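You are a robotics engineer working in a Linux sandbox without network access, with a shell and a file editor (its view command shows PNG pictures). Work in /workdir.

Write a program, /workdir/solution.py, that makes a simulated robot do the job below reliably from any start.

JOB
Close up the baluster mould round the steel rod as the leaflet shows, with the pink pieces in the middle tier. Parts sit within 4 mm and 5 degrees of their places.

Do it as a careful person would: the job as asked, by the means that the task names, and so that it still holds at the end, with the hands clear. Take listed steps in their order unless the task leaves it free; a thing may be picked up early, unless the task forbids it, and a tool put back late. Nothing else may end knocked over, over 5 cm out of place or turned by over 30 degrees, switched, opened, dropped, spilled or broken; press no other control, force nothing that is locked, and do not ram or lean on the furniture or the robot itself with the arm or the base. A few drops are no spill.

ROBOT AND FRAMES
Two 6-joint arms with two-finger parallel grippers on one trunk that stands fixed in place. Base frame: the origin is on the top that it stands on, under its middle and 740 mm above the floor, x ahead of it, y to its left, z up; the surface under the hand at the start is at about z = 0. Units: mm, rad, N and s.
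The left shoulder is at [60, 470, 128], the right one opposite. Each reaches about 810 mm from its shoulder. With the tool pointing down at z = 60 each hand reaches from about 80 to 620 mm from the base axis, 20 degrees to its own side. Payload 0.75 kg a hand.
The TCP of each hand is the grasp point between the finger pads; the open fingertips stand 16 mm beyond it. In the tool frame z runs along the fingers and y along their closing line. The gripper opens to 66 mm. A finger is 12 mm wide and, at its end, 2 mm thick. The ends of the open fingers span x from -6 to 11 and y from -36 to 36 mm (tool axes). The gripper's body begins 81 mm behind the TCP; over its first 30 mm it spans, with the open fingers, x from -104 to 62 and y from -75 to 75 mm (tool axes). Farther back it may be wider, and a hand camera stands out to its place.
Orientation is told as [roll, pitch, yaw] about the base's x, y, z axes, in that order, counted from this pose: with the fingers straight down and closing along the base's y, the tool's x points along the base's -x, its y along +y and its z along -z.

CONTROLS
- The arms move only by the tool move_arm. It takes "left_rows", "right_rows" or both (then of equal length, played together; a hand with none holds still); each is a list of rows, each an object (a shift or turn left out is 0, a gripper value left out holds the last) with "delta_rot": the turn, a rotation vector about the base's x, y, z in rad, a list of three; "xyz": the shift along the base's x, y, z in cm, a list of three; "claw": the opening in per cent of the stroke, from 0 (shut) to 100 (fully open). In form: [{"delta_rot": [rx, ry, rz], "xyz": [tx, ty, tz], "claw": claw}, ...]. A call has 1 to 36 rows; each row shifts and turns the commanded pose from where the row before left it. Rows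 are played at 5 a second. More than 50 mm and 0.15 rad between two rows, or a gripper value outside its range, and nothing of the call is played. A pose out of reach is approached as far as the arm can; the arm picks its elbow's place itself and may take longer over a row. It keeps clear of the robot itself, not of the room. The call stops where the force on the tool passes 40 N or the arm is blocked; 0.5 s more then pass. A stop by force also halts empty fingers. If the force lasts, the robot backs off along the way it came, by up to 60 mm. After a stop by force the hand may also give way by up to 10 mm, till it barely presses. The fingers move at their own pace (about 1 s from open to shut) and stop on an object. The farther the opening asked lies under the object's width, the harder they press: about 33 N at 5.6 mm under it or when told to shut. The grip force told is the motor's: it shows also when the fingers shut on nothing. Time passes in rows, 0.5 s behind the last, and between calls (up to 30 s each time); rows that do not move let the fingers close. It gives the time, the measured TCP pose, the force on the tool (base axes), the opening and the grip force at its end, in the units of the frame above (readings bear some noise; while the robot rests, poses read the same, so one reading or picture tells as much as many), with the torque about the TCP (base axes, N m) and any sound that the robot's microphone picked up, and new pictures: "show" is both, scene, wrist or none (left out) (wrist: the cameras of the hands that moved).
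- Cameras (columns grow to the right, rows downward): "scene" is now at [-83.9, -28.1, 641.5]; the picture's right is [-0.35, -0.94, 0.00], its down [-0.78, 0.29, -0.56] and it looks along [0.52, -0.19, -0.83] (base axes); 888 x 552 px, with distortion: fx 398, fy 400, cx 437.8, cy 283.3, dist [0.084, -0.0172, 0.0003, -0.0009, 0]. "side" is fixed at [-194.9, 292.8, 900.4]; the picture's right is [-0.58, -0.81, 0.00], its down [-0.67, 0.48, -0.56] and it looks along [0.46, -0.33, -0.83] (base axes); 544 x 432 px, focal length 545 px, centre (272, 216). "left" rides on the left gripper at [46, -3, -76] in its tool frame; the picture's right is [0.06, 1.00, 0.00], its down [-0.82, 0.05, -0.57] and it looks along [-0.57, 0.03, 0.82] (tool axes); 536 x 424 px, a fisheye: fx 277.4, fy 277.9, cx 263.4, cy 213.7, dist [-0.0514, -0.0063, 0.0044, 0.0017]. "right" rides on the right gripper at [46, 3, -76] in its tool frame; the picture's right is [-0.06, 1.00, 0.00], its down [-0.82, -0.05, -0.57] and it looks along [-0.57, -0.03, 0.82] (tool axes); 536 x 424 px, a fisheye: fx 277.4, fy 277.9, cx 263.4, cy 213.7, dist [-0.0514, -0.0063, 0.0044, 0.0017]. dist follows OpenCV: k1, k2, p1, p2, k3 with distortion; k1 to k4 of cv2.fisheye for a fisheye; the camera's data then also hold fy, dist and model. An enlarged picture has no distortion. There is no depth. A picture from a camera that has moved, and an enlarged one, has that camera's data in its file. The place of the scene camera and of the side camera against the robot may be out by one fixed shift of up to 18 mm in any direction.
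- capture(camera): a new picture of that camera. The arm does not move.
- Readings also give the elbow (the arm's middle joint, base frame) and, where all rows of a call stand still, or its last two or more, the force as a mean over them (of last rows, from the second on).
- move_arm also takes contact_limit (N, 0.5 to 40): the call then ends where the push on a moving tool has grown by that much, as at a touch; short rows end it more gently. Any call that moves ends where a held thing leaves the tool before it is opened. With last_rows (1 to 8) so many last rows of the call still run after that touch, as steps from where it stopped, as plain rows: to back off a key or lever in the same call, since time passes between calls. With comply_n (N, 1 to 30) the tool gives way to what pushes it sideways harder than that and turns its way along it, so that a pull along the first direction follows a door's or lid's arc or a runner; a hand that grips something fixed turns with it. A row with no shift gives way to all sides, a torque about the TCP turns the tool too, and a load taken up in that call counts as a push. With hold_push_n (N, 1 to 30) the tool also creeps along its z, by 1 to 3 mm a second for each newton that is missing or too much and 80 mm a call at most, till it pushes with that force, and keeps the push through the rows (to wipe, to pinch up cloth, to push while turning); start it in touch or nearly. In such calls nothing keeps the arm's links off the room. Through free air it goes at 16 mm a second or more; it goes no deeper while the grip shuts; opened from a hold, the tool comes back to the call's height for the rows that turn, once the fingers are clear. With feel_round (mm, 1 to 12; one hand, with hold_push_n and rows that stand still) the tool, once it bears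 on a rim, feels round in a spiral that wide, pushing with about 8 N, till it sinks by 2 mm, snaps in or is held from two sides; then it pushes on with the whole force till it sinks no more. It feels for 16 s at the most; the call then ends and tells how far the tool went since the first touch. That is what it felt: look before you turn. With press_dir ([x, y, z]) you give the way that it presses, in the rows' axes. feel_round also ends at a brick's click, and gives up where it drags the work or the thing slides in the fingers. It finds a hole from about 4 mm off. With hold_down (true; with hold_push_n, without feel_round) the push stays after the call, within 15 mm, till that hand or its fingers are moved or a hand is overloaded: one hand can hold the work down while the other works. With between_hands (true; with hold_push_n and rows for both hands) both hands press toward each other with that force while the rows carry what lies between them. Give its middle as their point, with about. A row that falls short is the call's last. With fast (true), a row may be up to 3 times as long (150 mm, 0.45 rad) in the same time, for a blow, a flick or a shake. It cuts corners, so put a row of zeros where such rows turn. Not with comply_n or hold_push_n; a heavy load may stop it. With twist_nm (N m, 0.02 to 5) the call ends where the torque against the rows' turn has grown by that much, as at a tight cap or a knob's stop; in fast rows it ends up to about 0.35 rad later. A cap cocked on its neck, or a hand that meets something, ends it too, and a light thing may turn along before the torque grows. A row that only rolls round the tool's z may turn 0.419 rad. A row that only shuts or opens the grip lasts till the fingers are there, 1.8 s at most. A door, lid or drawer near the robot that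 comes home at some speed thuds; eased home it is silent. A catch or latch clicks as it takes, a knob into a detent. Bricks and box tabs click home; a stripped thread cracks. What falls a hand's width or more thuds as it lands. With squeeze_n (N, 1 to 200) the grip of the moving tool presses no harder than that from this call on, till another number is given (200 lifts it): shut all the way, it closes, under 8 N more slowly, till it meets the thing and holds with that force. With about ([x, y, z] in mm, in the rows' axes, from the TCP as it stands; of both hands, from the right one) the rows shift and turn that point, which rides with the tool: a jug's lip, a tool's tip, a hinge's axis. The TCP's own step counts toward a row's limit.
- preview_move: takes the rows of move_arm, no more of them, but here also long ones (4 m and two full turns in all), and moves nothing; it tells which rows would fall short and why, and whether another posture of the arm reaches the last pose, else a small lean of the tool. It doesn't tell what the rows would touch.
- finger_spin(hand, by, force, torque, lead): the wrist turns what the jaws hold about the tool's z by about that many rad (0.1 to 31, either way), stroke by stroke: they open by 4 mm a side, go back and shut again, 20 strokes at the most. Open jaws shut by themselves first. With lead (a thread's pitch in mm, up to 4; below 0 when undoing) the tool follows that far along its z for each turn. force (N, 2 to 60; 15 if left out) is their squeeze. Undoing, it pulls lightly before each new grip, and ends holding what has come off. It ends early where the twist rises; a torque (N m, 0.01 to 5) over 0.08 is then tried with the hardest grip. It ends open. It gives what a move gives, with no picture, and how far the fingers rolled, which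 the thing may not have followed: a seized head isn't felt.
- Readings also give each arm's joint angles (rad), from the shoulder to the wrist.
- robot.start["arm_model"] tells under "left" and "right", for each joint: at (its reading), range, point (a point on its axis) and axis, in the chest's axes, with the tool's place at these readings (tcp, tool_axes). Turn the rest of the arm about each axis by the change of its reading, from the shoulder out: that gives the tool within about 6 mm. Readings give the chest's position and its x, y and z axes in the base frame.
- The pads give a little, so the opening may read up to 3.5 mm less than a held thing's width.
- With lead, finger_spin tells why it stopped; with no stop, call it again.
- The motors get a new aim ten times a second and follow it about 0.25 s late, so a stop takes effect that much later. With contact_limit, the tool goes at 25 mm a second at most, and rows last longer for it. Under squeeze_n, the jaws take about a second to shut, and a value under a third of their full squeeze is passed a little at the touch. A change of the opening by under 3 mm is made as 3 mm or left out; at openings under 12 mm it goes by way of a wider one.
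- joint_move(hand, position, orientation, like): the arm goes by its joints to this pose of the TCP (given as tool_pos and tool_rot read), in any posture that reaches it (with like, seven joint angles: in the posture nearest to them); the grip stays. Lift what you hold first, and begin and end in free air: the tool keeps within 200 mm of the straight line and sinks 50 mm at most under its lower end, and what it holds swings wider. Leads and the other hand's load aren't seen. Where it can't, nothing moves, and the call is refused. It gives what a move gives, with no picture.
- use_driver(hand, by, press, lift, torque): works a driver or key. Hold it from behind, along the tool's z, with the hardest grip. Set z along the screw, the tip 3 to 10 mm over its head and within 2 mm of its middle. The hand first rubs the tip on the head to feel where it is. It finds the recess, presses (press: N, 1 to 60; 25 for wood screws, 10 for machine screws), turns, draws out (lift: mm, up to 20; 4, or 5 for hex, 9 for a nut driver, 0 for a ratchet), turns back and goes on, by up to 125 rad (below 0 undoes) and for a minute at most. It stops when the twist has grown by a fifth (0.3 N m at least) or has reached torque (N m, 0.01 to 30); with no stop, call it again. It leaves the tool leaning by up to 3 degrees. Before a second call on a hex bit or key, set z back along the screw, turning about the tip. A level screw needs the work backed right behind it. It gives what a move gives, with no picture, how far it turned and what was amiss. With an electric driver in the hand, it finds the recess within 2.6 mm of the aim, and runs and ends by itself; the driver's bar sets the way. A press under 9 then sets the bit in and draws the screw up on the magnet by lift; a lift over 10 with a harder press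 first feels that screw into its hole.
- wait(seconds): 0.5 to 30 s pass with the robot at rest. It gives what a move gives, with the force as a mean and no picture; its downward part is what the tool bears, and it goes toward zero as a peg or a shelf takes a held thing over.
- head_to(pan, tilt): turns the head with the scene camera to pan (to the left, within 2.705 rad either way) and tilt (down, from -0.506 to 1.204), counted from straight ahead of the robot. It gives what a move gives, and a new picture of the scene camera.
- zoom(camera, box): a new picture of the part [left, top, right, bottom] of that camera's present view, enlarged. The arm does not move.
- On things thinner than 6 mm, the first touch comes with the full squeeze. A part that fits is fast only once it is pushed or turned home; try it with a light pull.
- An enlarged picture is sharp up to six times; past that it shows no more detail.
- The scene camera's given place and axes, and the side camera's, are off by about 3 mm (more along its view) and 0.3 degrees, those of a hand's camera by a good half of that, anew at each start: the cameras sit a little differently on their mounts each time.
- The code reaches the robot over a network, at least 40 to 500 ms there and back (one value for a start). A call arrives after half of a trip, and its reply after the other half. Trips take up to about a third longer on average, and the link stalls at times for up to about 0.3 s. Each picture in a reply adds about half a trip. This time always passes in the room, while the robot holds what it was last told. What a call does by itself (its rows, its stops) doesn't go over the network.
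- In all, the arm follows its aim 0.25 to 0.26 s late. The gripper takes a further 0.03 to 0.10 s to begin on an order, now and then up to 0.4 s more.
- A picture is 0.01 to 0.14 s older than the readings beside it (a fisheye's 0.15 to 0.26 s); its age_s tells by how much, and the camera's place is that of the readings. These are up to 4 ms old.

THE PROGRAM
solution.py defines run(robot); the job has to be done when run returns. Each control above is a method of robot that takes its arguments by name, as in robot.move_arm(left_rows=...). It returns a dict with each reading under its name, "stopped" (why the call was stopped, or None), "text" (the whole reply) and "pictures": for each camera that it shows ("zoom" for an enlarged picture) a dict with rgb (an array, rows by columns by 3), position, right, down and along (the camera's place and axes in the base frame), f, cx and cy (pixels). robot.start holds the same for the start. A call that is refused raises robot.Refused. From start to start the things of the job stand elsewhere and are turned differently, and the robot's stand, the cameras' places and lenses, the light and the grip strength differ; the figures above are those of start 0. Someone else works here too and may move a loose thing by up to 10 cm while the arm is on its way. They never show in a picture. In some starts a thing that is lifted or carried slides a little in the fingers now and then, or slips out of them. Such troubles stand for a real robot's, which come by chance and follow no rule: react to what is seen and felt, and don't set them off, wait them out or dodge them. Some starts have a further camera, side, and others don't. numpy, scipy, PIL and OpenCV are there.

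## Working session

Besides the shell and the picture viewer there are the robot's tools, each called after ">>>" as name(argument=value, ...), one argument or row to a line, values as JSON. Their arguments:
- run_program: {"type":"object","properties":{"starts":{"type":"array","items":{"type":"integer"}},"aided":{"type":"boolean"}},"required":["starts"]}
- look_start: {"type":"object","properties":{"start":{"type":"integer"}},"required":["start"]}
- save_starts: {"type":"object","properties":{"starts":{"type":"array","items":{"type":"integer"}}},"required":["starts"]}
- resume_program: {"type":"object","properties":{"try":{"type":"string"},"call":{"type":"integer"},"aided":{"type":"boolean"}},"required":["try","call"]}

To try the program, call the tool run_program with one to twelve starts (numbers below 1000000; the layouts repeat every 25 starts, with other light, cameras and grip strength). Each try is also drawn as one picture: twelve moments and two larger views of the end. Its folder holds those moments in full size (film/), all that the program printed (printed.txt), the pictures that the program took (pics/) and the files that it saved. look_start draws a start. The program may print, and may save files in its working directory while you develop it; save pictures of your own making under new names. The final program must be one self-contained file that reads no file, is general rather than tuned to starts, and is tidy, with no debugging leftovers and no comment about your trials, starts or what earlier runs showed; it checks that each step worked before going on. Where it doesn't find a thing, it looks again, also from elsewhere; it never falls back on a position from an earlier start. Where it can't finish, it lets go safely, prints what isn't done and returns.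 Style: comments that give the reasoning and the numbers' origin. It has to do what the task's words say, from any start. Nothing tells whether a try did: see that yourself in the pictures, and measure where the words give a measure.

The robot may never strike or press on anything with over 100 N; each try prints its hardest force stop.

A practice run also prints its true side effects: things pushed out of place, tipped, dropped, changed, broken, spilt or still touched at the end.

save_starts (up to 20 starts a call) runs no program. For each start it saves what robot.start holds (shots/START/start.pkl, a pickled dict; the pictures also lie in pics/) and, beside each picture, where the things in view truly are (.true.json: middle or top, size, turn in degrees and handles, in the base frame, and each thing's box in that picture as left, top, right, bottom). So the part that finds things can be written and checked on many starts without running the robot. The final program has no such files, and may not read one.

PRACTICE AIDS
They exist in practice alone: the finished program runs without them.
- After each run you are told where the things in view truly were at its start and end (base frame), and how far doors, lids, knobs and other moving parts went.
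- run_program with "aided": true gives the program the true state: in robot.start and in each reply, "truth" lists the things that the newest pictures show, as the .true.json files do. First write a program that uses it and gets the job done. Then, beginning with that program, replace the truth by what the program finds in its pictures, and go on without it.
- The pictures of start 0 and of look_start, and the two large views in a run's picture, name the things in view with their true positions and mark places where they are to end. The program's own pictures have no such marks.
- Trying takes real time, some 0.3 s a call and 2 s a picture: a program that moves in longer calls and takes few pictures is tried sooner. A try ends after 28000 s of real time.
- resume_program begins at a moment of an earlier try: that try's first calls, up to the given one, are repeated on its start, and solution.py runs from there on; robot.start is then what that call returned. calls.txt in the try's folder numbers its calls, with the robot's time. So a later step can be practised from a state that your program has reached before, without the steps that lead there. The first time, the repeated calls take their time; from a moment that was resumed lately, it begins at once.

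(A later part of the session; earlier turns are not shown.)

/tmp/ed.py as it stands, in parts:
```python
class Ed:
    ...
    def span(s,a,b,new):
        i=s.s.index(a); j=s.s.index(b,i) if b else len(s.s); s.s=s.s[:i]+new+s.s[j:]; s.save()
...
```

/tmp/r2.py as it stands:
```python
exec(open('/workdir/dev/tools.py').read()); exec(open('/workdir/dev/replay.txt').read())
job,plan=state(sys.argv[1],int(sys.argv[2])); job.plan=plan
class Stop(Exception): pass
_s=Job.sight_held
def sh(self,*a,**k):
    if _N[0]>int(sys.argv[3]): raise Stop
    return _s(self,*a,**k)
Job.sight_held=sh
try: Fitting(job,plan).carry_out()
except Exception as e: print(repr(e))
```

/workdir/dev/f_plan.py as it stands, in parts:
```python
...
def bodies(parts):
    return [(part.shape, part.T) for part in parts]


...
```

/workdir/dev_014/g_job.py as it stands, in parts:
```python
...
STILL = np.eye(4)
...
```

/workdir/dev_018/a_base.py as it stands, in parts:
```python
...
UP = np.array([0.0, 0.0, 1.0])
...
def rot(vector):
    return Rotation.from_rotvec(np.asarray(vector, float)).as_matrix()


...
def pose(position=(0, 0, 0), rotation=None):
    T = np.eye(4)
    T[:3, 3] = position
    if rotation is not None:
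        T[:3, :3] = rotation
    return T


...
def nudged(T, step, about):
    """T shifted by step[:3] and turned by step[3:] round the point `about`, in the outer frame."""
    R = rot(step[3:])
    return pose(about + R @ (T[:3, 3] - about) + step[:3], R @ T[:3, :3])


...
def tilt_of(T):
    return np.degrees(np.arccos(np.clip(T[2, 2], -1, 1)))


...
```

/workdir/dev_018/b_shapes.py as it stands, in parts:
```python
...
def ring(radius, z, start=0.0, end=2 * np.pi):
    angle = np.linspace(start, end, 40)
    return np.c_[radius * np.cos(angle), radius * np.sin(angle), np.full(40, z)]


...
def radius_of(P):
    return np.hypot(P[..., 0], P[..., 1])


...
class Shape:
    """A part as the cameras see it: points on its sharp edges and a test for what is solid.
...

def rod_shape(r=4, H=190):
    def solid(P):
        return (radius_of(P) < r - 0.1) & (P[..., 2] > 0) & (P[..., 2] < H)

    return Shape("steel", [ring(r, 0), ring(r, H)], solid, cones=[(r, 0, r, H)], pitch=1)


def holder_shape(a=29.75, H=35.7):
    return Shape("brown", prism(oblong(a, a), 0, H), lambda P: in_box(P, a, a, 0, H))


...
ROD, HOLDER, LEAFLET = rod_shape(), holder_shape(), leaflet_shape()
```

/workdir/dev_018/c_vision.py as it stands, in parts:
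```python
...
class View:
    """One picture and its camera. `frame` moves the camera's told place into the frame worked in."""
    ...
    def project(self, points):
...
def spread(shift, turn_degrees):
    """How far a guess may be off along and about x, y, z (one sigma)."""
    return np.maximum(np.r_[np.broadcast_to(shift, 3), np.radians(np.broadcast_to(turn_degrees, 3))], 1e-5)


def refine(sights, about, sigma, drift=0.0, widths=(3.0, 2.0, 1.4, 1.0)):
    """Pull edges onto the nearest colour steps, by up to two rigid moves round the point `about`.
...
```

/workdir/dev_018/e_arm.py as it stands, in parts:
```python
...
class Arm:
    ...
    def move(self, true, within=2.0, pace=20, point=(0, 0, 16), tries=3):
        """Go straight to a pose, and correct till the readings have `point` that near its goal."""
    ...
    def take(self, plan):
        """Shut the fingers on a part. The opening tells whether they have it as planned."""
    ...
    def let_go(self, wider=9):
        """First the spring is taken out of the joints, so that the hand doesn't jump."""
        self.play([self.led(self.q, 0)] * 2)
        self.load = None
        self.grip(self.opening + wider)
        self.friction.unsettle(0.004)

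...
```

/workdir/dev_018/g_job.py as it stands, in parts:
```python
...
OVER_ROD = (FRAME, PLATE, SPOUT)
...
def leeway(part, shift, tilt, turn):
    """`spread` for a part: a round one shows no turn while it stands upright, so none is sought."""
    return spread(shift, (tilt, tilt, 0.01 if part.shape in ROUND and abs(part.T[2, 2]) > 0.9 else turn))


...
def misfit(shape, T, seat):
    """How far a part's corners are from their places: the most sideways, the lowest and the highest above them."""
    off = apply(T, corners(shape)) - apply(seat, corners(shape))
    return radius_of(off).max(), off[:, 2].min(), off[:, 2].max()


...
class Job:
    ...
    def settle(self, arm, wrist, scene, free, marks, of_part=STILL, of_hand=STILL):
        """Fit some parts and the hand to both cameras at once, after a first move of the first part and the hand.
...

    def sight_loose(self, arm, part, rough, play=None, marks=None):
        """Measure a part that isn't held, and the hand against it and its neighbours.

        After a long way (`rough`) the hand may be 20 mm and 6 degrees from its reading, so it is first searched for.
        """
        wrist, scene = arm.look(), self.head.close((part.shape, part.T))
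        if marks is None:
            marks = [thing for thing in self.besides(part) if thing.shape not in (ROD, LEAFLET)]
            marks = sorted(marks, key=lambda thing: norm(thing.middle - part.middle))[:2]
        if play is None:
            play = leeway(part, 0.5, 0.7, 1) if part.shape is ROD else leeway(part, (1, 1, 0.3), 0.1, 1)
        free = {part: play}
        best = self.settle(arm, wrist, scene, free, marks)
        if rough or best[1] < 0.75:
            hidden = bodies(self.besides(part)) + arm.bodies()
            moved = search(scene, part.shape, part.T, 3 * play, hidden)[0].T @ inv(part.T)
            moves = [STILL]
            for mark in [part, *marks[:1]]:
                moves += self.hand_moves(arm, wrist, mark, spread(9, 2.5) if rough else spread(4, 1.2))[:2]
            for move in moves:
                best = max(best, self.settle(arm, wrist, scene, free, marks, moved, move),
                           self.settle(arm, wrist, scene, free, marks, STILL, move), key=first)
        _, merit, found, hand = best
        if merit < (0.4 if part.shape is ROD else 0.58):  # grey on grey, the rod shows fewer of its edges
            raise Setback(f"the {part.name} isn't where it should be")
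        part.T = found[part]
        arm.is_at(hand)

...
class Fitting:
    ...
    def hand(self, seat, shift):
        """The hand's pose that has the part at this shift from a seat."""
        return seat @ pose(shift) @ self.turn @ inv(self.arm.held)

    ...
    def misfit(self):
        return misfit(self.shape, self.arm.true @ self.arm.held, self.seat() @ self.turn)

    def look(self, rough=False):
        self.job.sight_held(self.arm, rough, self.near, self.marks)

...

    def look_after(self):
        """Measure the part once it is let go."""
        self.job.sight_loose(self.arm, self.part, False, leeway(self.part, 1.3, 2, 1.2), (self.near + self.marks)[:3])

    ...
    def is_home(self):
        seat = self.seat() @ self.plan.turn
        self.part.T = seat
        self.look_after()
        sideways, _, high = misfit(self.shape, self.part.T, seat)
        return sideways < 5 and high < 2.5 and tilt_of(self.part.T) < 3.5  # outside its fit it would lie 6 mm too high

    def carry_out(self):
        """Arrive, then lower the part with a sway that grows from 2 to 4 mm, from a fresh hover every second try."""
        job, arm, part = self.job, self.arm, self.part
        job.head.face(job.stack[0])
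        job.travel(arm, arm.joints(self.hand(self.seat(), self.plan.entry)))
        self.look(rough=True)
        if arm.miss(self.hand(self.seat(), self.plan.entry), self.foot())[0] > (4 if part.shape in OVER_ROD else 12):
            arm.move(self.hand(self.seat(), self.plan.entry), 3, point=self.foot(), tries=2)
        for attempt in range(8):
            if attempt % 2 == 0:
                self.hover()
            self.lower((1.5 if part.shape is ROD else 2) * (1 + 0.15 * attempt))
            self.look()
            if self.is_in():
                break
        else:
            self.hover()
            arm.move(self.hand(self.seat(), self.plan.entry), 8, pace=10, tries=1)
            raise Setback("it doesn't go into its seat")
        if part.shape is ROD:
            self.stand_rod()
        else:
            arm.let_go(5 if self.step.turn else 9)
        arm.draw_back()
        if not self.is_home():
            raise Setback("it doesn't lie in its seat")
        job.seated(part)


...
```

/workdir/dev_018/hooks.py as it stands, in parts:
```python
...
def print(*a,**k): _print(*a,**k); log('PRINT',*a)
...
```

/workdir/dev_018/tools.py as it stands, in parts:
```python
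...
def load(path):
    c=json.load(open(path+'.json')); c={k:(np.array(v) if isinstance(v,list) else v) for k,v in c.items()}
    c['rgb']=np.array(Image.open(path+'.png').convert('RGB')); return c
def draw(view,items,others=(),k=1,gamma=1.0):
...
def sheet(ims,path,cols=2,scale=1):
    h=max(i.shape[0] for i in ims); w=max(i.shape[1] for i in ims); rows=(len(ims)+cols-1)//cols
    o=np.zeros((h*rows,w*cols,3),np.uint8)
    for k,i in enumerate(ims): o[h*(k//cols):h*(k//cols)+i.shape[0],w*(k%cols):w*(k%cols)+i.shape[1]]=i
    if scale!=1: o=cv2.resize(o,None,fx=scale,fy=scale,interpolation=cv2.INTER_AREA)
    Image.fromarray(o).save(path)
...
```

```bash
cd /workdir; cat > /tmp/rod2.py <<'EOF'
exec(open('/workdir/dev/tools.py').read()); exec(open('/workdir/dev/replay.txt').read())
rn='019_start37'; d='/workdir/runs/'+rn
R,P=pictures(d); cps=sorted(int(f[-7:-3]) for f in glob.glob(d+'/cp*.gz')); print(cps[:6])
job,plan=state(rn,[c for c in cps if c>96][0]); foot=job.stack[1].T[:3,3]; ims=[]
for k in (89,93,96,125):
    v=View(load(P[k]),job.head.frame,job.head.grey); hid=bodies(job.stack[:1]); res=[]
    for a in (-2,-1,0,1,2):
        T=pose(foot,rot(np.radians([0,a,0])))
        (mv,),(f,)=refine([(v,ROD,T,hid,(1,))],foot,spread(0.01,(1,1,0.01))); f.T=mv@T; res.append(f'{f.T[0,2]*57.3:.1f},{f.T[1,2]*57.3:.1f}:{f.support:.2f}')
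    print(k,res); p=v.project(foot+UP*185).round().astype(int)
    im=draw(v,[(ROD,pose(foot))],hid,k=3); ims.append(im[max(p[1]*3-150,0):p[1]*3+250,max(p[0]*3-150,0):p[0]*3+150])
sheet(ims,'/workdir/v/t.jpg',4)
EOF
python3 /tmp/rod2.py
```

```text
[57, 74, 106, 122, 147, 161]
89 ['-1.8,-0.5:0.81', '-1.1,-0.4:0.81', '0.5,-0.2:0.84', '1.3,-0.1:0.80', '1.3,-0.1:0.80']
93 ['-2.1,-0.4:0.76', '-0.4,-0.2:0.79', '0.3,-0.1:0.79', '0.3,-0.1:0.79', '1.9,0.1:0.85']
96 ['-2.0,-0.3:0.71', '-0.4,-0.2:0.74', '0.4,-0.1:0.76', '0.4,-0.1:0.76', '1.9,0.1:0.82']
125 ['-2.0,-0.4:0.77', '-0.4,-0.2:0.82', '0.3,-0.1:0.83', '0.4,-0.1:0.83', '1.9,0.1:0.89']
```

View /workdir/v/t.jpg

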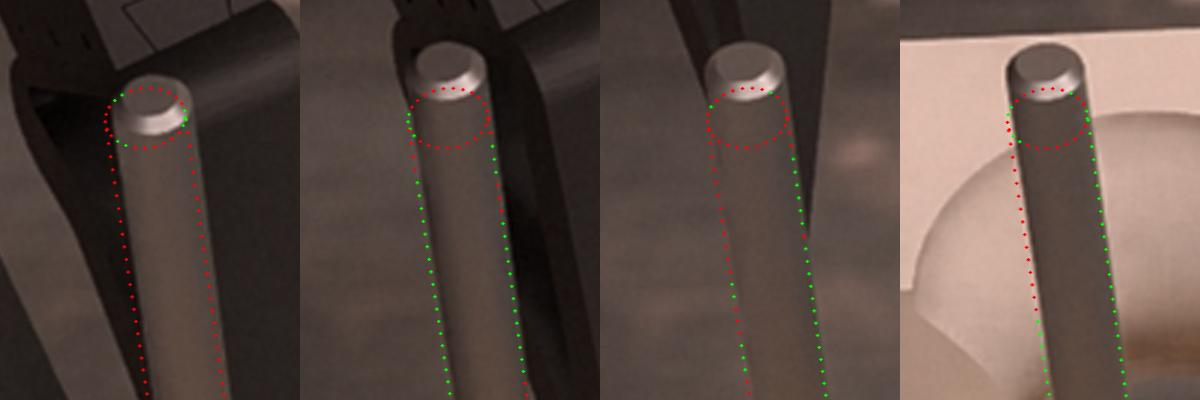

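```bash
cd /workdir; cat > /tmp/e10.py <<'EOF'
exec(open('/workdir/dev/ed.txt').read())
e=Ed('b_shapes.py')
e.span('def rod_shape','def holder_shape','''def rod_shape(r=4, H=190, ch=1.3):
    def solid(P):
        to_end = H / 2 - abs(P[..., 2] - H / 2)
        return (radius_of(P) < np.minimum(r, r - ch + to_end) - 0.1) & (to_end > 0)

    lines = [ring(r - ch, 0), ring(r, ch), ring(r, H - ch), ring(r - ch, H)]
    return Shape("steel", lines, solid, cones=[(r, ch, r, H - ch)], pitch=1)


''')
e=Ed('g_job.py')
e.rep("def sight_loose(self, arm, part, rough, play=None, marks=None):","def sight_loose(self, arm, part, rough, play=None, marks=None, guesses=(STILL,)):")
e.rep('''        best = self.settle(arm, wrist, scene, free, marks)
        if rough or best[1] < 0.75:''','''        best = max((self.settle(arm, wrist, scene, free, marks, guess) for guess in guesses), key=first)
        if rough or best[1] < 0.75:''')
e.span('''    def look_after(self):''','''        sideways, _, high''','''    def true_up(self):
        """Draw the seated part over the base's middle: the play of the fits adds up, tier by tier, to over 4 mm."""
        for _ in range(3):
            if radius_of(self.part.middle - self.job.stack[0].middle) > 1.2:  # the cameras tell it to about 1 mm
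                self.arm.move(self.hand(self.job.seat(self.step), UP * max(self.misfit()[1], 1)), 0.8, tries=1)
                self.look()

    def look_after(self):
        """Measure the part once it is let go. The rod may lean by 2 degrees against any side of its hole."""
        seat = self.part.T = self.seat() @ self.plan.turn
        play, leans = leeway(self.part, 1.3, 2, 1.2), [0]
        if self.shape is ROD:
            play, leans = leeway(self.part, (0.5, 0.5, 0.2), 0.4, 0), np.radians([0, -2, 2])
        guesses = [nudged(STILL, np.array([0, 0, 0, a, b, 0]), seat[:3, 3]) for a in leans for b in leans]
        self.job.sight_loose(self.arm, self.part, False, play, (self.near + self.marks)[:3], guesses)

    def stand_rod(self):
        """Leaning into a corner, the rod's middle would be 4 mm off, so it is set up again till it stays upright."""
        for _ in range(5):
            if not self.arm.load:
                self.arm.take(self.plan)
                self.look()
            self.true_up()
            self.arm.let_go(20)
            self.look_after()
            if tilt_of(self.part.T) < 1.2:
                return

    def is_home(self):
        self.look_after()
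''')
e.rep("sideways, _, high = misfit(self.shape, self.part.T, seat)","sideways, _, high = misfit(self.shape, self.part.T, self.seat() @ self.plan.turn)")
e.rep('''        else:
            arm.let_go(5 if self.step.turn else 9)
''','''        else:
            if part.shape in OVER_ROD:
                self.true_up()
            arm.let_go(5 if self.step.turn else 9)  # a finger stands between a near half and its mate
''')
EOF
python3 /tmp/e10.py; python3 /tmp/rod2.py; python3 /tmp/r2.py 019_start37 74 95; grep "see" /tmp/rp/log.txt | cut -c1-200
```

```text
[57, 74, 106, 122, 147, 161]
89 ['-1.5,-0.4:0.76', '-0.7,-0.3:0.77', '0.9,-0.2:0.85', '0.9,-0.2:0.85', '1.7,-0.1:0.75']
93 ['-2.2,-0.4:0.70', '-0.0,-0.1:0.76', '-0.0,-0.1:0.76', '0.7,-0.1:0.75', '2.3,0.1:0.85']
96 ['-2.4,-0.4:0.66', '-0.0,-0.1:0.70', '-0.0,-0.1:0.70', '0.7,-0.0:0.72', '2.3,0.1:0.81']
125 ['-1.9,-0.3:0.73', '-0.0,-0.1:0.78', '-0.0,-0.1:0.78', '0.7,-0.0:0.80', '2.3,0.1:0.88']
KeyError('left_tool_rot')
[77 t80]   see x4 2.1s m0.82 81/170 89/221 81/201 dh [-2.7 -3.3 -0.9 -4.1  1.2  0.1] in[-0.6  2.  -2.1 -0.4 -0.  -0.2] OFF[-1.7 -9.8 62.1][-4.1  0.6  0.4]
```

```bash
cd /workdir; ls; wc -l dev/*.py; diff -rq dev dev_018
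```

```text
build.sh
dev
dev_011
dev_014
dev_018
dev_old
mont.sh
pics
runs
shots
solution.py
start0
v
    89 dev/a_base.py
   227 dev/b_shapes.py
   375 dev/c_vision.py
    62 dev/d_kin.py
   235 dev/e_arm.py
   274 dev/f_plan.py
   633 dev/g_job.py
    13 dev/geo.py
   148 dev/hooks.py
    15 dev/layouts.py
    27 dev/m1.py
    13 dev/m2.py
    35 dev/m3.py
    18 dev/m4.py
    20 dev/m5.py
    10 dev/m6.py
    20 dev/m7.py
    23 dev/m8.py
    71 dev/m9.py
     3 dev/sig.py
    41 dev/t1.py
    27 dev/t2.py
    21 dev/t3.py
    23 dev/tools.py
    41 dev/x1.py
    56 dev/x2.py
    36 dev/x3.py
    12 dev/x4.py
  2568 total
Files dev/b_shapes.py and dev_018/b_shapes.py differ
Files dev/g_job.py and dev_018/g_job.py differ
```

```bash
cd /workdir; cat dev/g_job.py
```

```text
# ----------------------------------------------------------------------------- the job
# The leaflet's steps: the part, the height of its foot, its turn against the base, and how deep it goes into its fit.
Step = namedtuple("Step", "name shape height turn depth")
STEPS = [Step("rod", ROD, 10, 0, 20),
         Step("far half of tier 1", WHITE, 30, 0, 7), Step("near half of tier 1", WHITE, 30, np.pi, 7),
         Step("lower frame", FRAME, 72, 0, 8),
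         Step("far half of tier 2", PINK, 80, 0, 7), Step("near half of tier 2", PINK, 80, np.pi, 7),
         Step("upper frame", FRAME, 122, 0, 8),
         Step("far half of tier 3", WHITE, 130, 0, 7), Step("near half of tier 3", WHITE, 130, np.pi, 7),
         Step("top plate", PLATE, 172, 0, 8), Step("spout", SPOUT, 181.5, 0, 10)]
NAMES = {HOLDER: "rod holder", WHITE: "white half", PINK: "pink half", FRAME: "frame", PLATE: "top plate",
         SPOUT: "spout"}
# How a part can lie, upright first: roll and pitch, and the turn on the table after which it looks the same.
HALF_LIES = [(0, 0, 360), (90, 0, 180), (-90, 0, 180), (0, 90, 360)]
LIES = {WHITE: HALF_LIES, PINK: HALF_LIES, FRAME: [(0, 0, 180)], PLATE: [(0, 0, 180), (180, 0, 180)],
        SPOUT: [(0, 0, 1), (180, 0, 1), (0, 84, 360)], ROD: [(0, 90, 180)], BASE: [(0, 0, 180)], HOLDER: [(0, 0, 90)]}
ROUND = (ROD, SPOUT)
OVER_ROD = (FRAME, PLATE, SPOUT)
PARKED = np.array([0, -0.15, 1.57, 0, 1.72, 0])  # drawn in, fingers down, outside the scene camera's view of the parts
# A tier's second half goes in tipped back on the rear edge of its foot, which leaves room for a finger between it
# and its mate. At 12 degrees its shoulder just meets the rim. Let go, it rocks forward into its place.
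TIPPED = nudged(STILL, np.array([0, -0.8, 0, -np.radians(12), 0, 0]), np.array([0, 38.4, 0]))


def poise(step):
    return TIPPED if step.turn else STILL


def on_table(point, margin):
    return -margin < point[0] < 720 + margin and abs(point[1]) < 720 + margin


def stances(shape, upset):
    """The poses in which a part is sought: only upright ones, unless something may have fallen."""
    return [flat(0, 0, 0, np.radians(angle)) @ (resting(shape, roll, pitch) if roll or pitch else STILL)
            for roll, pitch, period in LIES[shape][:None if upset else 1]
            for angle in range(0, period, 3 if shape is ROD else 10)]


def leeway(part, shift, tilt, turn):
    """`spread` for a part: a round one shows no turn while it stands upright, so none is sought."""
    return spread(shift, (tilt, tilt, 0.01 if part.shape in ROUND and abs(part.T[2, 2]) > 0.9 else turn))


def slop(part):
    """How far a part may be from where it was measured or seated. Only the rod can lean in a seat."""
    return leeway(part, (1, 1, 0.3), 1.5 if part.shape is ROD else 0.3, 1)


def corners(shape):
    """The points at a part's foot that have to go into its fit."""
    if shape in ROUND:
        return np.zeros((1, 3))
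    return lattice((-46, 0 if shape in (WHITE, PINK) else -40, 0), (46, 40, 0), 999)


def misfit(shape, T, seat):
    """How far a part's corners are from their places: the most sideways, the lowest and the highest above them."""
    off = apply(T, corners(shape)) - apply(seat, corners(shape))
    return radius_of(off).max(), off[:, 2].min(), off[:, 2].max()


def merit_of(fits):
    weights = np.sqrt([fit.count for fit in fits])
    return weights @ [fit.support for fit in fits] / max(1 + weights.sum(), 12)


class Job:
    def __init__(self, robot):
        self.head = Head(robot)
        self.arms = [Arm(robot, "left"), Arm(robot, "right")]
        self.others, self.loose, self.stack = [], [], []
        self.plan = None
        self.mishaps = (Setback, robot.Refused)

    @property
    def things(self):
        return self.others + self.loose + self.stack

    @property
    def steps_left(self):
        return STEPS[max(len(self.stack) - 1, 0):]

    def besides(self, part):
        return [thing for thing in self.things if thing is not part]

    def seat(self, step):
        return self.stack[0].T @ flat(0, 0, step.height, step.turn)

    # ------------------------------------------------------------------------- finding
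    def find(self, view, shape, count, upset=False, sigma=spread((6, 6, 0.6), (0.3, 0.3, 6)), within=on_table):
        """Up to `count` parts of a kind that aren't known yet, each borne out by an enlarged picture."""
        def apart(T, poses):
            return all(norm(apply(T, shape.middle) - apply(other, shape.middle)) > 45 for other in poses)

        # A fallen part looks much alike from several sides, so more guesses are tried, and a better fit is asked.
        tries, angle, enough = (count + 29, 0.3, 0.8) if upset else (count + 7, 0.6, 0.7)
        known, hidden = [thing.T for thing in self.things if thing.shape is shape], bodies(self.things)
        sure, fits, tried = [], [], []
        for _, T in sightings(view, shape, stances(shape, upset), within, [(shape, T) for T in known]):
            if not apart(T, known + sure + [old for old in tried if norm(between(T, old)[3:]) < angle]):
                continue
            tried.append(T)
            close = self.head.close((shape, T))
            fit = search(close, shape, T, sigma, hidden)[0]
            if upset and 0.3 < fit.support < enough:  # it may lean on another thing
                askew = search(close, shape, fit.T, spread(4, 5), hidden)[0]
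                fit = askew if askew.good(max(fit.support + 0.1, 0.75)) else fit
            fits.append(fit)
            sure += [fit.T] * int(fit.good(enough))
            if len(sure) == count or len(tried) == tries:
                break
        found = []
        for fit in sorted(fits, key=lambda fit: -fit.support):
            if fit.good() and apart(fit.T, known + found):
                found.append(fit.T)
        return found[:count]

    def outlooks(self):
        """Wide pictures: the usual one, then with the head turned to either side and toward the robot's own foot."""
        pan, tilt = self.head.home
        for angles in ((pan, tilt), (pan + 0.5, tilt), (pan - 0.5, tilt), (pan, 1.2)):
            yield self.head.wide(angles)

    def survey(self):
        """Find the base, which is screwed down level and so tells the scene camera's error, then all the rest."""
        for arm in self.arms:  # up first: the hands start only a little above the rod
            arm.sweep([arm.q + [0, -0.2, 0.08, 0, 0.1, 0], np.r_[arm.q[0], PARKED[1:]], PARKED])
        for view in self.outlooks():
            found = self.find(view, BASE, 1, sigma=spread(10, (1, 1, 6)))
            if found:
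                break
        else:
            raise Setback("the base isn't found")
        T = found[0]
        self.head.settle(flat(T[0, 3], T[1, 3], 0, yaw_of(T)) @ inv(T))
        self.stack.append(Part("base", BASE, flat(T[0, 3], T[1, 3], 0, wrap(yaw_of(T), np.pi) % -np.pi)))
        leans = [flat(0, 0, 0, np.radians(angle)) @ pose(rotation=rot([-0.47, 0, 0])) for angle in range(-120, -59, 5)]
        self.others += [Part("leaflet", LEAFLET, T) for _, T in sightings(self.head.last, LEAFLET, leans, on_table)[:1]]
        self.take_stock(False)

    def missing(self, shape):
        needed = 1 if shape is HOLDER else sum(step.shape is shape for step in self.steps_left)
        return max(needed - sum(thing.shape is shape for thing in self.others + self.loose), 0)

    def close_up(self, part):
        """An enlarged picture of a part, and what may hide it there."""
        self.head.face(part)
        hidden = bodies(self.besides(part)) + [body for arm in self.arms for body in arm.bodies()]
        return self.head.close((part.shape, part.T)), hidden

    def is_held(self, part):
        return any(part is arm.load for arm in self.arms)

    def still_there(self, part):
        """Whether an enlarged picture bears out a part's pose, or shows too little of it to tell."""
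        if self.is_held(part):
            return True
        view, hidden = self.close_up(part)
        fit = polish(view, part.shape, part.T, slop(part), hidden)
        return fit.good(0.55) or fit.count < 60

    def trace(self, part):
        """A part let go or lost above the table may be home, or askew in its seat. If not, it is sought anew."""
        step = self.steps_left[0]
        if part.shape is step.shape:
            part.T = self.seat(step)
            view, hidden = self.close_up(part)
            home = polish(view, part.shape, part.T, slop(part), hidden)
            askew = search(view, part.shape, part.T, leeway(part, 4, 4, 4), hidden)[0]
            if home.good(max(askew.support - 0.04, 0.62)):
                part.T = home.T
                return self.seated(part)
            if askew.good(0.7):
                part.T = askew.T
                return
        self.loose.remove(part)

    def seated(self, part):
        self.loose.remove(part)
        self.stack.append(part)

    def find_rod(self, upset):
        """The rod stands in its holder, 6 mm up, unless that is seen empty and the rod is found on the table."""
        def in_the_open(point, margin):  # the foot of the base or of the leaflet would pass for a rod
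            return on_table(point, margin) and Room(self.things).gaps(point[None])[0] > 20 - margin

        rods = [Part("rod", ROD, thing.T @ pose((0, 0, 6))) for thing in self.others if thing.shape is HOLDER]
        if upset and not any(map(self.still_there, rods)):
            for view in self.outlooks():
                for T in self.find(view, ROD, 1, True, within=in_the_open):
                    return [Part("rod", ROD, T)]
        return rods

    def take_stock(self, upset):
        """With the arms parked: keep the things that are still in their places, and look for the rest."""
        astray = [part for part in self.loose if part.bottom > 9 and not self.is_held(part)]
        self.others = [thing for thing in self.others if thing.shape is LEAFLET or self.still_there(thing)]
        self.loose = [part for part in self.loose if part in astray or self.still_there(part)]
        while len(self.stack) > 1 and not self.still_there(self.stack[-1]):
            astray.insert(0, self.stack.pop())
            self.loose.append(astray[0])
        for part in astray:
            self.trace(part)
        for view in self.outlooks():
            for shape, name in NAMES.items():
                if self.missing(shape):
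                    found = [Part(name, shape, T) for T in self.find(view, shape, self.missing(shape), upset)]
                    (self.others if shape is HOLDER else self.loose).extend(found)
            if not any(map(self.missing, NAMES)):
                break
        if self.missing(ROD):
            self.loose += self.find_rod(upset)

    # ------------------------------------------------------------------------- measuring
    def settle(self, arm, wrist, scene, free, marks, of_part=STILL, of_hand=STILL):
        """Fit some parts and the hand to both cameras at once, after a first move of the first part and the hand.

        `free` maps each part to its leeway. The scene camera sees these parts in the room; the hand's camera sees
        them, and the `marks`, from the hand. Returns the merit, the first part's own merit, the poses and the hand.
        """
        part = next(iter(free))
        hand, view = of_hand @ arm.true, wrist.moved(of_hand)
        poses = {thing: of_part @ thing.T if thing is part else thing.T for thing in self.things}
        sights = []
        for thing in [*free, *marks]:
            around = [(other.shape, T) for other, T in poses.items() if other is not thing]
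            signs = [int(thing is other) for other in free]
            sights.append((view, thing.shape, poses[thing], around + [(Hand(arm.opening, ()), hand)], signs + [-1]))
            if thing in free:
                sights.append((scene, thing.shape, poses[thing], around + arm.bodies(hand, arm.opening), signs + [0]))
        sigma = np.concatenate([*free.values(), spread(3, 1)])  # the hand's error changes that much on a short move
        moves, fits = refine(sights, apply(poses[part], part.shape.middle), sigma)
        found = {thing: move @ poses[thing] for thing, move in zip(free, moves)}
        return merit_of(fits), merit_of(fits[:2]), found, moves[-1] @ hand

    def hand_moves(self, arm, wrist, mark, sigma):
        """Moves of the hand that would explain where its camera sees a mark."""
        hidden = bodies(self.besides(mark)) + [(Hand(arm.opening, ()), arm.true)]
        return [mark.T @ inv(fit.T) for fit in search(wrist, mark.shape, mark.T, sigma, hidden, arm.true[:3, 3])]

    def sight_loose(self, arm, part, rough, play=None, marks=None, guesses=(STILL,)):
        """Measure a part that isn't held, and the hand against it and its neighbours.

        After a long way (`rough`) the hand may be 20 mm and 6 degrees from its reading, so it is first searched for.
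        """
        wrist, scene = arm.look(), self.head.close((part.shape, part.T))
        if marks is None:
            marks = [thing for thing in self.besides(part) if thing.shape not in (ROD, LEAFLET)]
            marks = sorted(marks, key=lambda thing: norm(thing.middle - part.middle))[:2]
        if play is None:
            play = leeway(part, 0.5, 0.7, 1) if part.shape is ROD else leeway(part, (1, 1, 0.3), 0.1, 1)
        free = {part: play}
        best = max((self.settle(arm, wrist, scene, free, marks, guess) for guess in guesses), key=first)
        if rough or best[1] < 0.75:
            hidden = bodies(self.besides(part)) + arm.bodies()
            moved = search(scene, part.shape, part.T, 3 * play, hidden)[0].T @ inv(part.T)
            moves = [STILL]
            for mark in [part, *marks[:1]]:
                moves += self.hand_moves(arm, wrist, mark, spread(9, 2.5) if rough else spread(4, 1.2))[:2]
            for move in moves:
                best = max(best, self.settle(arm, wrist, scene, free, marks, moved, move),
                           self.settle(arm, wrist, scene, free, marks, STILL, move), key=first)
        _, merit, found, hand = best
        if merit < (0.4 if part.shape is ROD else 0.58):  # grey on grey, the rod shows fewer of its edges
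            raise Setback(f"the {part.name} isn't where it should be")
        part.T = found[part]
        arm.is_at(hand)

    def sight_held(self, arm, rough, near=(), marks=()):
        """Measure the part in the fingers, in the room and in the hand, together with the `near` parts of the stack."""
        wrist, part, shape = arm.look(), arm.load, arm.load.shape
        scene = self.head.close(*bodies([part] if rough else [part, *near]))
        free = {part: leeway(part, 3, 3, 3), **{thing: leeway(thing, (0.7, 0.7, 0.2), 0.3, 0.6) for thing in near}}

        def doubt(held):
            """What a slide costs a fit: the rim of the rod's hole looks like its foot, its one side like the other."""
            slide = apply(held @ inv(arm.held), 10 * UP) - 10 * UP
< truncated lines 279-331 >
...rm.true, UP * way.lift), 6, pace=8)
        self.sight_held(arm, False)

    def set_down(self, arm, T):
        """Stand the held part on the table at this pose; by the readings alone if the cameras don't make it out."""
        self.travel(arm, arm.joints(shifted(T, UP * HANDLING[arm.load.shape].lift) @ inv(arm.held)))
        self.head.face(arm.load)
        with suppress(Setback):  # a stop means that it has touched down early
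            for height, pace in ((8, 10), (-3, 3)):  # in the end the soft arm presses it down lightly
                with suppress(Setback):
                    self.sight_held(arm, height > 0)
                if arm.load:
                    arm.follow(arm.line(shifted(T, UP * height) @ inv(arm.held), pace), learn=height > 0)
        if arm.load:
            arm.let_go()
            arm.draw_back()

    def put_away(self, plan):
        """Put a held part back, or on a free spot. The rod is laid flat, so that it needn't find its holder's hole."""
        arm, part = plan.arm, plan.part
        room, eye = Room(self.besides(part)), self.head.last.eye
        spots = [pose(spot) @ heading @ plan.way.rest for spot in self.free_spots(part) for heading in turns(8)]
        for place in [plan.start] * (part.shape is not ROD) + spots:
            for _, turn, _, _ in ways_to_put(arm, part.shape, plan.way, inv(arm.held), place, None, room, eye):
                return self.set_down(arm, place @ turn)
        self.set_down(arm, plan.start)

    def regroup(self, upset):
        """Get both hands out of the way, with whatever they hold, and see how things stand."""
        for arm in self.arms:
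            fingers = apply(arm.true, Hand(arm.opening).finger_points())
            if not arm.load and Room(self.things).gaps(fingers).min() < 15:
                arm.draw_back()
            self.park(arm)
        self.take_stock(upset)

    # ------------------------------------------------------------------------- deciding
    def fittings(self, parts, step, things):
        return plans(self.arms, parts, HANDLING[step.shape], self.seat(step) @ poise(step), step, things,
                     self.head.last.eye, self.stack[-1:] if step.turn else ())

    def free_spots(self, part):
        """Places within the arms' easy reach that have room for a part; those on its way to the base first."""
        spots = np.array([(x, y, 0) for x in range(170, 500, 80) for y in range(-360, 361, 80)], float)
        spare = Room(self.besides(part)).gaps(spots + 10 * UP) - part.shape.reach
        detour = radius_of(spots - part.middle) + radius_of(spots - self.stack[0].middle)
        return [spots[k] for k in np.argsort(detour - 4 * spare.clip(None, 60)) if spare[k] > 15]

    def moves(self, part, way, place):
        return plans(self.arms, [part], way, place @ way.rest, None, self.things, self.head.last.eye, [part])

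    def shiftings(self, part, way, spot, step):
        """Plans to set a part down on a spot, such that it can be taken from there to its seat."""
        found = []
        for place in (pose(spot) @ heading for heading in turns(8)):
            moves = self.moves(part, way, place)
            landed = Part(part.name, part.shape, place @ (way.rest if way.lands is None else way.lands))
            onward = [plan.cost for plan in self.fittings([landed], step, self.besides(part))] if moves else []
            found += [plan._replace(cost=plan.cost + min(onward)) for plan in moves if onward]
        return found

    def options(self, step):
        """Lists of plans: straight to the seat, or by way of a free spot if a part lies awkwardly or has fallen."""
        parts = [part for part in self.loose if part.shape is step.shape]
        if not parts:
            raise Setback(f"the {step.name} isn't found")
        place = apply(self.seat(step), step.shape.middle)
        parts = [part for part in parts if norm(part.middle - place) < 45] or parts  # one that hangs in the seat first
        yield self.fittings(parts, step, self.things)
        for part in parts:
            spots = self.free_spots(part)[:5]
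            for spot in spots:
                for ways in (HANDLING, TURNING):
                    if step.shape in ways:
                        yield self.shiftings(part, ways[step.shape], spot, step)
            if step.shape in TURNING and all(radius_of(spot - part.middle) > 30 for spot in spots):
                # Too hemmed in to be turned: it is first lifted out as it lies.
                way = TURNING[step.shape]._replace(rest=shifted(part.T, -part.middle * [1, 1, 0]))
                for spot in spots:
                    yield [plan for heading in turns(8) for plan in self.moves(part, way, pose(spot) @ heading)]

    def rehearse(self, plan):
        """Whether there is a clear way to the part and on into its seat, all within the arm's reach."""
        arm, way = plan.arm, plan.way
        taken, put = plan.start @ plan.grasp, plan.seat @ plan.turn @ plan.grasp
        poses = (taken @ pose((0, 0, -STANDOFF)), taken @ pose((0, 0, 6)), shifted(taken, UP * way.lift),
                 arriving(put, plan.seat, plan.entry), shifted(put, -6 * UP))
        standoff, grasp, lifted, entry, seated = map(arm.joints, poses)
        try:
            there = route(arm, arm.q, standoff, Room(self.things), hand_points(way.gap))
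            loaded = hand_points(way.width[1], plan.part.shape, inv(plan.grasp))
            onward = route(arm, lifted, entry, Room(self.besides(plan.part)), loaded)
        except Setback:
            return False
        return arm.can_follow(there + [grasp, lifted] + onward + [seated])

    def choose(self, step, failed):
        """The cheapest plan that can be done. One that is like a failed one costs more."""
        def cost(plan):
            return plan.cost + 0.6 * sum(old.arm is plan.arm and norm(between(old.grasp, plan.grasp)[3:]) < 0.5
                                         for old in failed)

        for options in self.options(step):
            for plan in sorted(options, key=cost)[:20]:
                if self.rehearse(plan):
                    return plan
        raise Setback(f"no arm can take the {step.name}")

    def attempt(self, failed):
        """The next step of the leaflet. After a setback a grip gets a second try; then the part is taken anew."""
        step, plan = self.steps_left[0], self.plan
        if plan and plan.arm.load and (sum(old is plan for old in failed) > 1 or plan.step not in (step, None)):
            self.put_away(plan)
            self.regroup(True)
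        if not (plan and plan.arm.load):
            plan = self.plan = self.choose(step, [old for old in failed if old])
            for arm in self.arms:
                if arm is not plan.arm:
                    self.park(arm)
            self.pick(plan)
        if plan.step:
            Fitting(self, plan).carry_out()
        else:
            self.set_down(plan.arm, plan.seat @ plan.turn)
            self.regroup(True)
        self.plan = None

    def build(self):
        """Step by step, with a fresh look at everything after a setback, when a part has been moved, and at the end."""
        failed = []
        for _ in range(4 * len(STEPS)):
            try:
                if failed or not self.steps_left or not all(map(self.still_there, self.loose)):
                    self.regroup(bool(failed))
                if not self.steps_left:
                    return
                self.attempt(failed)
                failed = []
            except self.mishaps as why:
                print("setback:", why)
                failed.append(self.plan)
                if len(failed) == 8:
                    return

    def wind_up(self):
        """Leave nothing in the fingers, and the hands clear."""
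        for arm in self.arms:
            if arm.load:
                with suppress(*self.mishaps):
                    self.put_away(self.plan)
            with suppress(*self.mishaps):
                if arm.load:
                    arm.sink()
                    arm.let_go()
                    arm.draw_back()
                self.park(arm)


class Fitting:
    """Bringing a held part into its seat on the stack."""

    def __init__(self, job, plan):
        step = self.step = plan.step
        self.job, self.plan = job, plan
        self.arm, self.part, self.shape = plan.arm, plan.part, step.shape
        self.turn = poise(step) @ plan.turn
        built = list(zip(job.stack[2:], STEPS[1:]))
        level = max([done.height for _, done in built if done.height < step.height], default=0)
        self.under = [part for part, done in built if done.height == level]
        self.near = self.under + [part for part, done in built if done.height == step.height]
        self.marks = [part for part in job.stack[::-1] if part.shape in (BASE, FRAME) and part not in self.near]

    def seat(self):
        """The seat on the parts below as they really lie: every fit has 1 mm of play each way."""
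        base = self.job.stack[0].T
        below = [part.T for part in self.under] or [base]
        x, y, _ = np.mean([T[:3, 3] for T in below], 0)
        yaw = yaw_of(base) + np.mean([wrap(yaw_of(T) - yaw_of(base), np.pi) for T in below]) * (self.shape not in ROUND)
        return flat(x, y, self.step.height, yaw + self.step.turn)

    def hand(self, seat, shift):
        """The hand's pose that has the part at this shift from a seat."""
        return seat @ pose(shift) @ self.turn @ inv(self.arm.held)

    def foot(self):
        return apply(self.arm.held, corners(self.shape).mean(0))

    def misfit(self):
        return misfit(self.shape, self.arm.true @ self.arm.held, self.seat() @ self.turn)

    def look(self, rough=False):
        self.job.sight_held(self.arm, rough, self.near, self.marks)

    def hover(self):
        """Get the part just above its rim, near enough for the chamfers and the sway to catch it."""
        above = (0, 2 * (self.shape in (WHITE, PINK)), self.step.depth + 6)  # a half stays shy of its mate
        for _ in range(4):
            self.arm.move(self.hand(self.seat(), above), 1.8, pace=12, point=self.foot())
            self.look()
            if self.arm.miss(self.hand(self.seat(), above), self.foot())[0] < 3:
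                break

    def lower(self, sway):
        """Work the part down. The chamfers are too rough to steer it, but act as a ratchet while it circles.

        Each round aims only 4.5 mm below where the part is, which presses with some 3 N: more would twist it in
        the fingers and make the soft arm skid.
        """
        arm, depth, bias, stalls = self.arm, self.step.depth, np.zeros(3), 0
        while stalls < 2:
            _, low, high = self.misfit()
            height = (low + high) / 2
            inside = height < depth - 3.5
            seat = blend(self.seat(), self.job.seat(self.step), 0.5 * inside)
            level = -2.5 if inside else min(height - 4.5, depth - 2)
            arm.wriggle(self.hand(seat, bias + UP * level), sway * (0.6 if inside else 1), self.foot())
            there = apply(inv(seat) @ arm.true, self.foot()) - apply(self.turn, corners(self.shape).mean(0))
            if inside:
                return
            bias = np.clip(bias - 0.5 * there * [1, 1, 0], -2, 2)
            stalls += there[2] > height - 1

    def is_in(self):
        """All corners are well past the chamfers, so that the part would slide home by itself."""
        tilt = tilt_of(inv(self.seat() @ self.turn) @ self.part.T)
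        return self.misfit()[2] < max(3.5, self.step.depth - 10) and tilt < 3.5

    def true_up(self):
        """Draw the seated part over the base's middle: the play of the fits adds up, tier by tier, to over 4 mm."""
        for _ in range(3):
            if radius_of(self.part.middle - self.job.stack[0].middle) > 1.2:  # the cameras tell it to about 1 mm
                self.arm.move(self.hand(self.job.seat(self.step), UP * max(self.misfit()[1], 1)), 0.8, tries=1)
                self.look()

    def look_after(self):
        """Measure the part once it is let go. The rod may lean by 2 degrees against any side of its hole."""
        seat = self.part.T = self.seat() @ self.plan.turn
        play, leans = leeway(self.part, 1.3, 2, 1.2), [0]
        if self.shape is ROD:
            play, leans = leeway(self.part, (0.5, 0.5, 0.2), 0.4, 0), np.radians([0, -2, 2])
        guesses = [nudged(STILL, np.array([0, 0, 0, a, b, 0]), seat[:3, 3]) for a in leans for b in leans]
        self.job.sight_loose(self.arm, self.part, False, play, (self.near + self.marks)[:3], guesses)

    def stand_rod(self):
        """Leaning into a corner, the rod's middle would be 4 mm off, so it is set up again till it stays upright."""
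        for _ in range(5):
            if not self.arm.load:
                self.arm.take(self.plan)
                self.look()
            self.true_up()
            self.arm.let_go(20)
            self.look_after()
            if tilt_of(self.part.T) < 1.2:
                return

    def is_home(self):
        self.look_after()
        sideways, _, high = misfit(self.shape, self.part.T, self.seat() @ self.plan.turn)
        return sideways < 5 and high < 2.5 and tilt_of(self.part.T) < 3.5  # outside its fit it would lie 6 mm too high

    def carry_out(self):
        """Arrive, then lower the part with a sway that grows from 2 to 4 mm, from a fresh hover every second try."""
        job, arm, part = self.job, self.arm, self.part
        job.head.face(job.stack[0])
        job.travel(arm, arm.joints(self.hand(self.seat(), self.plan.entry)))
        self.look(rough=True)
        if arm.miss(self.hand(self.seat(), self.plan.entry), self.foot())[0] > (4 if part.shape in OVER_ROD else 12):
            arm.move(self.hand(self.seat(), self.plan.entry), 3, point=self.foot(), tries=2)
        for attempt in range(8):
            if attempt % 2 == 0:
                self.hover()
            self.lower((1.5 if part.shape is ROD else 2) * (1 + 0.15 * attempt))
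            self.look()
            if self.is_in():
                break
        else:
            self.hover()
            arm.move(self.hand(self.seat(), self.plan.entry), 8, pace=10, tries=1)
            raise Setback("it doesn't go into its seat")
        if part.shape is ROD:
            self.stand_rod()
        else:
            if part.shape in OVER_ROD:
                self.true_up()
            arm.let_go(5 if self.step.turn else 9)  # a finger stands between a near half and its mate
        arm.draw_back()
        if not self.is_home():
            raise Setback("it doesn't lie in its seat")
        job.seated(part)


def run(robot):
    job = Job(robot)
    try:
        job.survey()
        job.build()
    except job.mishaps as why:
        print("stopped:", why)
    job.wind_up()
    if job.steps_left:
        print("not done:", ", ".join(step.name for step in job.steps_left))
    else:
        print("the mould is closed")
```

```bash
cd /workdir; sed -n 275,335p dev/g_job.py; cat build.sh; awk 'length>120{print FILENAME": "FNR}' dev/[a-z]_*.py
```

```text
        def doubt(held):
            """What a slide costs a fit: the rim of the rod's hole looks like its foot, its one side like the other."""
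            slide = apply(held @ inv(arm.held), 10 * UP) - 10 * UP
            return 0.002 * norm(slide) + 0.04 * max(abs(slide[1]) - 2.5, 0)

        def worth(trial):
            merit, _, found, hand = trial
            return merit - doubt(inv(hand) @ found[part])

        best = self.settle(arm, wrist, scene, free, marks)
        if rough or min(best[:2]) < 0.75:
            # Between the pads a part can slide along the tool's x and z and turn about its y, but hardly otherwise.
            around = [] if rough else [(other, inv(arm.true) @ T) for other, T in bodies(self.besides(part))]
            slides = search(wrist.moved(inv(arm.true)), shape, arm.held, spread((5, 1, 5), (2, 7, 2)),
                            around + [(Hand(arm.opening, ()), STILL)], 10 * UP)
            slid = max(slides, key=lambda fit: fit.support - doubt(fit.T)).T
            sigma = spread(7, 2) if rough else spread(2.5, 0.8)
            hidden = bodies(self.besides(part)) + arm.bodies()
            by_marks = [self.hand_moves(arm, wrist, mark, sigma)[0] for mark in [*near, *marks][:1]]
            far = abs(between(arm.held, slid) / spread(2, 2)).max() > 1
            for T in [arm.true @ slid] + [part.T] * int(far):
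                for move in [STILL, search(scene, shape, T, sigma, hidden)[0].T @ inv(T), *by_marks]:
                    trial = self.settle(arm, wrist, scene, free, marks, move @ T @ inv(part.T), move)
                    best = max(best, trial, key=worth)
        _, merit, found, hand = best
        if merit < 0.5:
            raise Setback(f"the {part.name} isn't seen in the fingers")
        for thing, T in found.items():
            thing.T = T
        arm.held = inv(hand) @ part.T
        arm.is_at(hand)

    # ------------------------------------------------------------------------- moving
    def travel(self, arm, goal, gap=None):
        points = hand_points(max(arm.opening, gap or 0), arm.load and arm.load.shape, arm.held)
        arm.sweep(route(arm, arm.q, goal, Room(self.besides(arm.load)), points), gap)

    def park(self, arm):
        if abs(arm.q - PARKED).max() > 0.15:
            self.travel(arm, PARKED)

    def pick(self, plan):
        """Close in on a part in three stages, with a look before each; then lift it and see how it sits."""
        arm, part, way = plan.arm, plan.part, plan.way
        part.T = plan.start
        self.head.face(part)
        self.travel(arm, arm.joints(part.T @ plan.grasp @ pose((0, 0, -STANDOFF))), way.gap)
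        self.sight_loose(arm, part, True)
        arm.move(part.T @ plan.grasp @ pose((0, 0, -32)), 2.5, tries=2)
        self.sight_loose(arm, part, False)
        arm.move(part.T @ plan.grasp, 1.5, pace=10)
        self.sight_loose(arm, part, False)
        if arm.miss(part.T @ plan.grasp)[0] > 1.8:
            arm.move(part.T @ plan.grasp, 1.3)
        arm.take(plan)
        arm.move(shifted(arm.true, UP * way.lift), 6, pace=8)
        self.sight_held(arm, False)

    def set_down(self, arm, T):
        """Stand the held part on the table at this pose; by the readings alone if the cameras don't make it out."""
#!/bin/sh
# build.sh [extra dev files]: with no arguments, the clean program
cd /workdir; cat dev/[a-z]_*.py "$@" > solution.py; python3 -c "import ast;ast.parse(open('solution.py').read())"; wc -l solution.py
```

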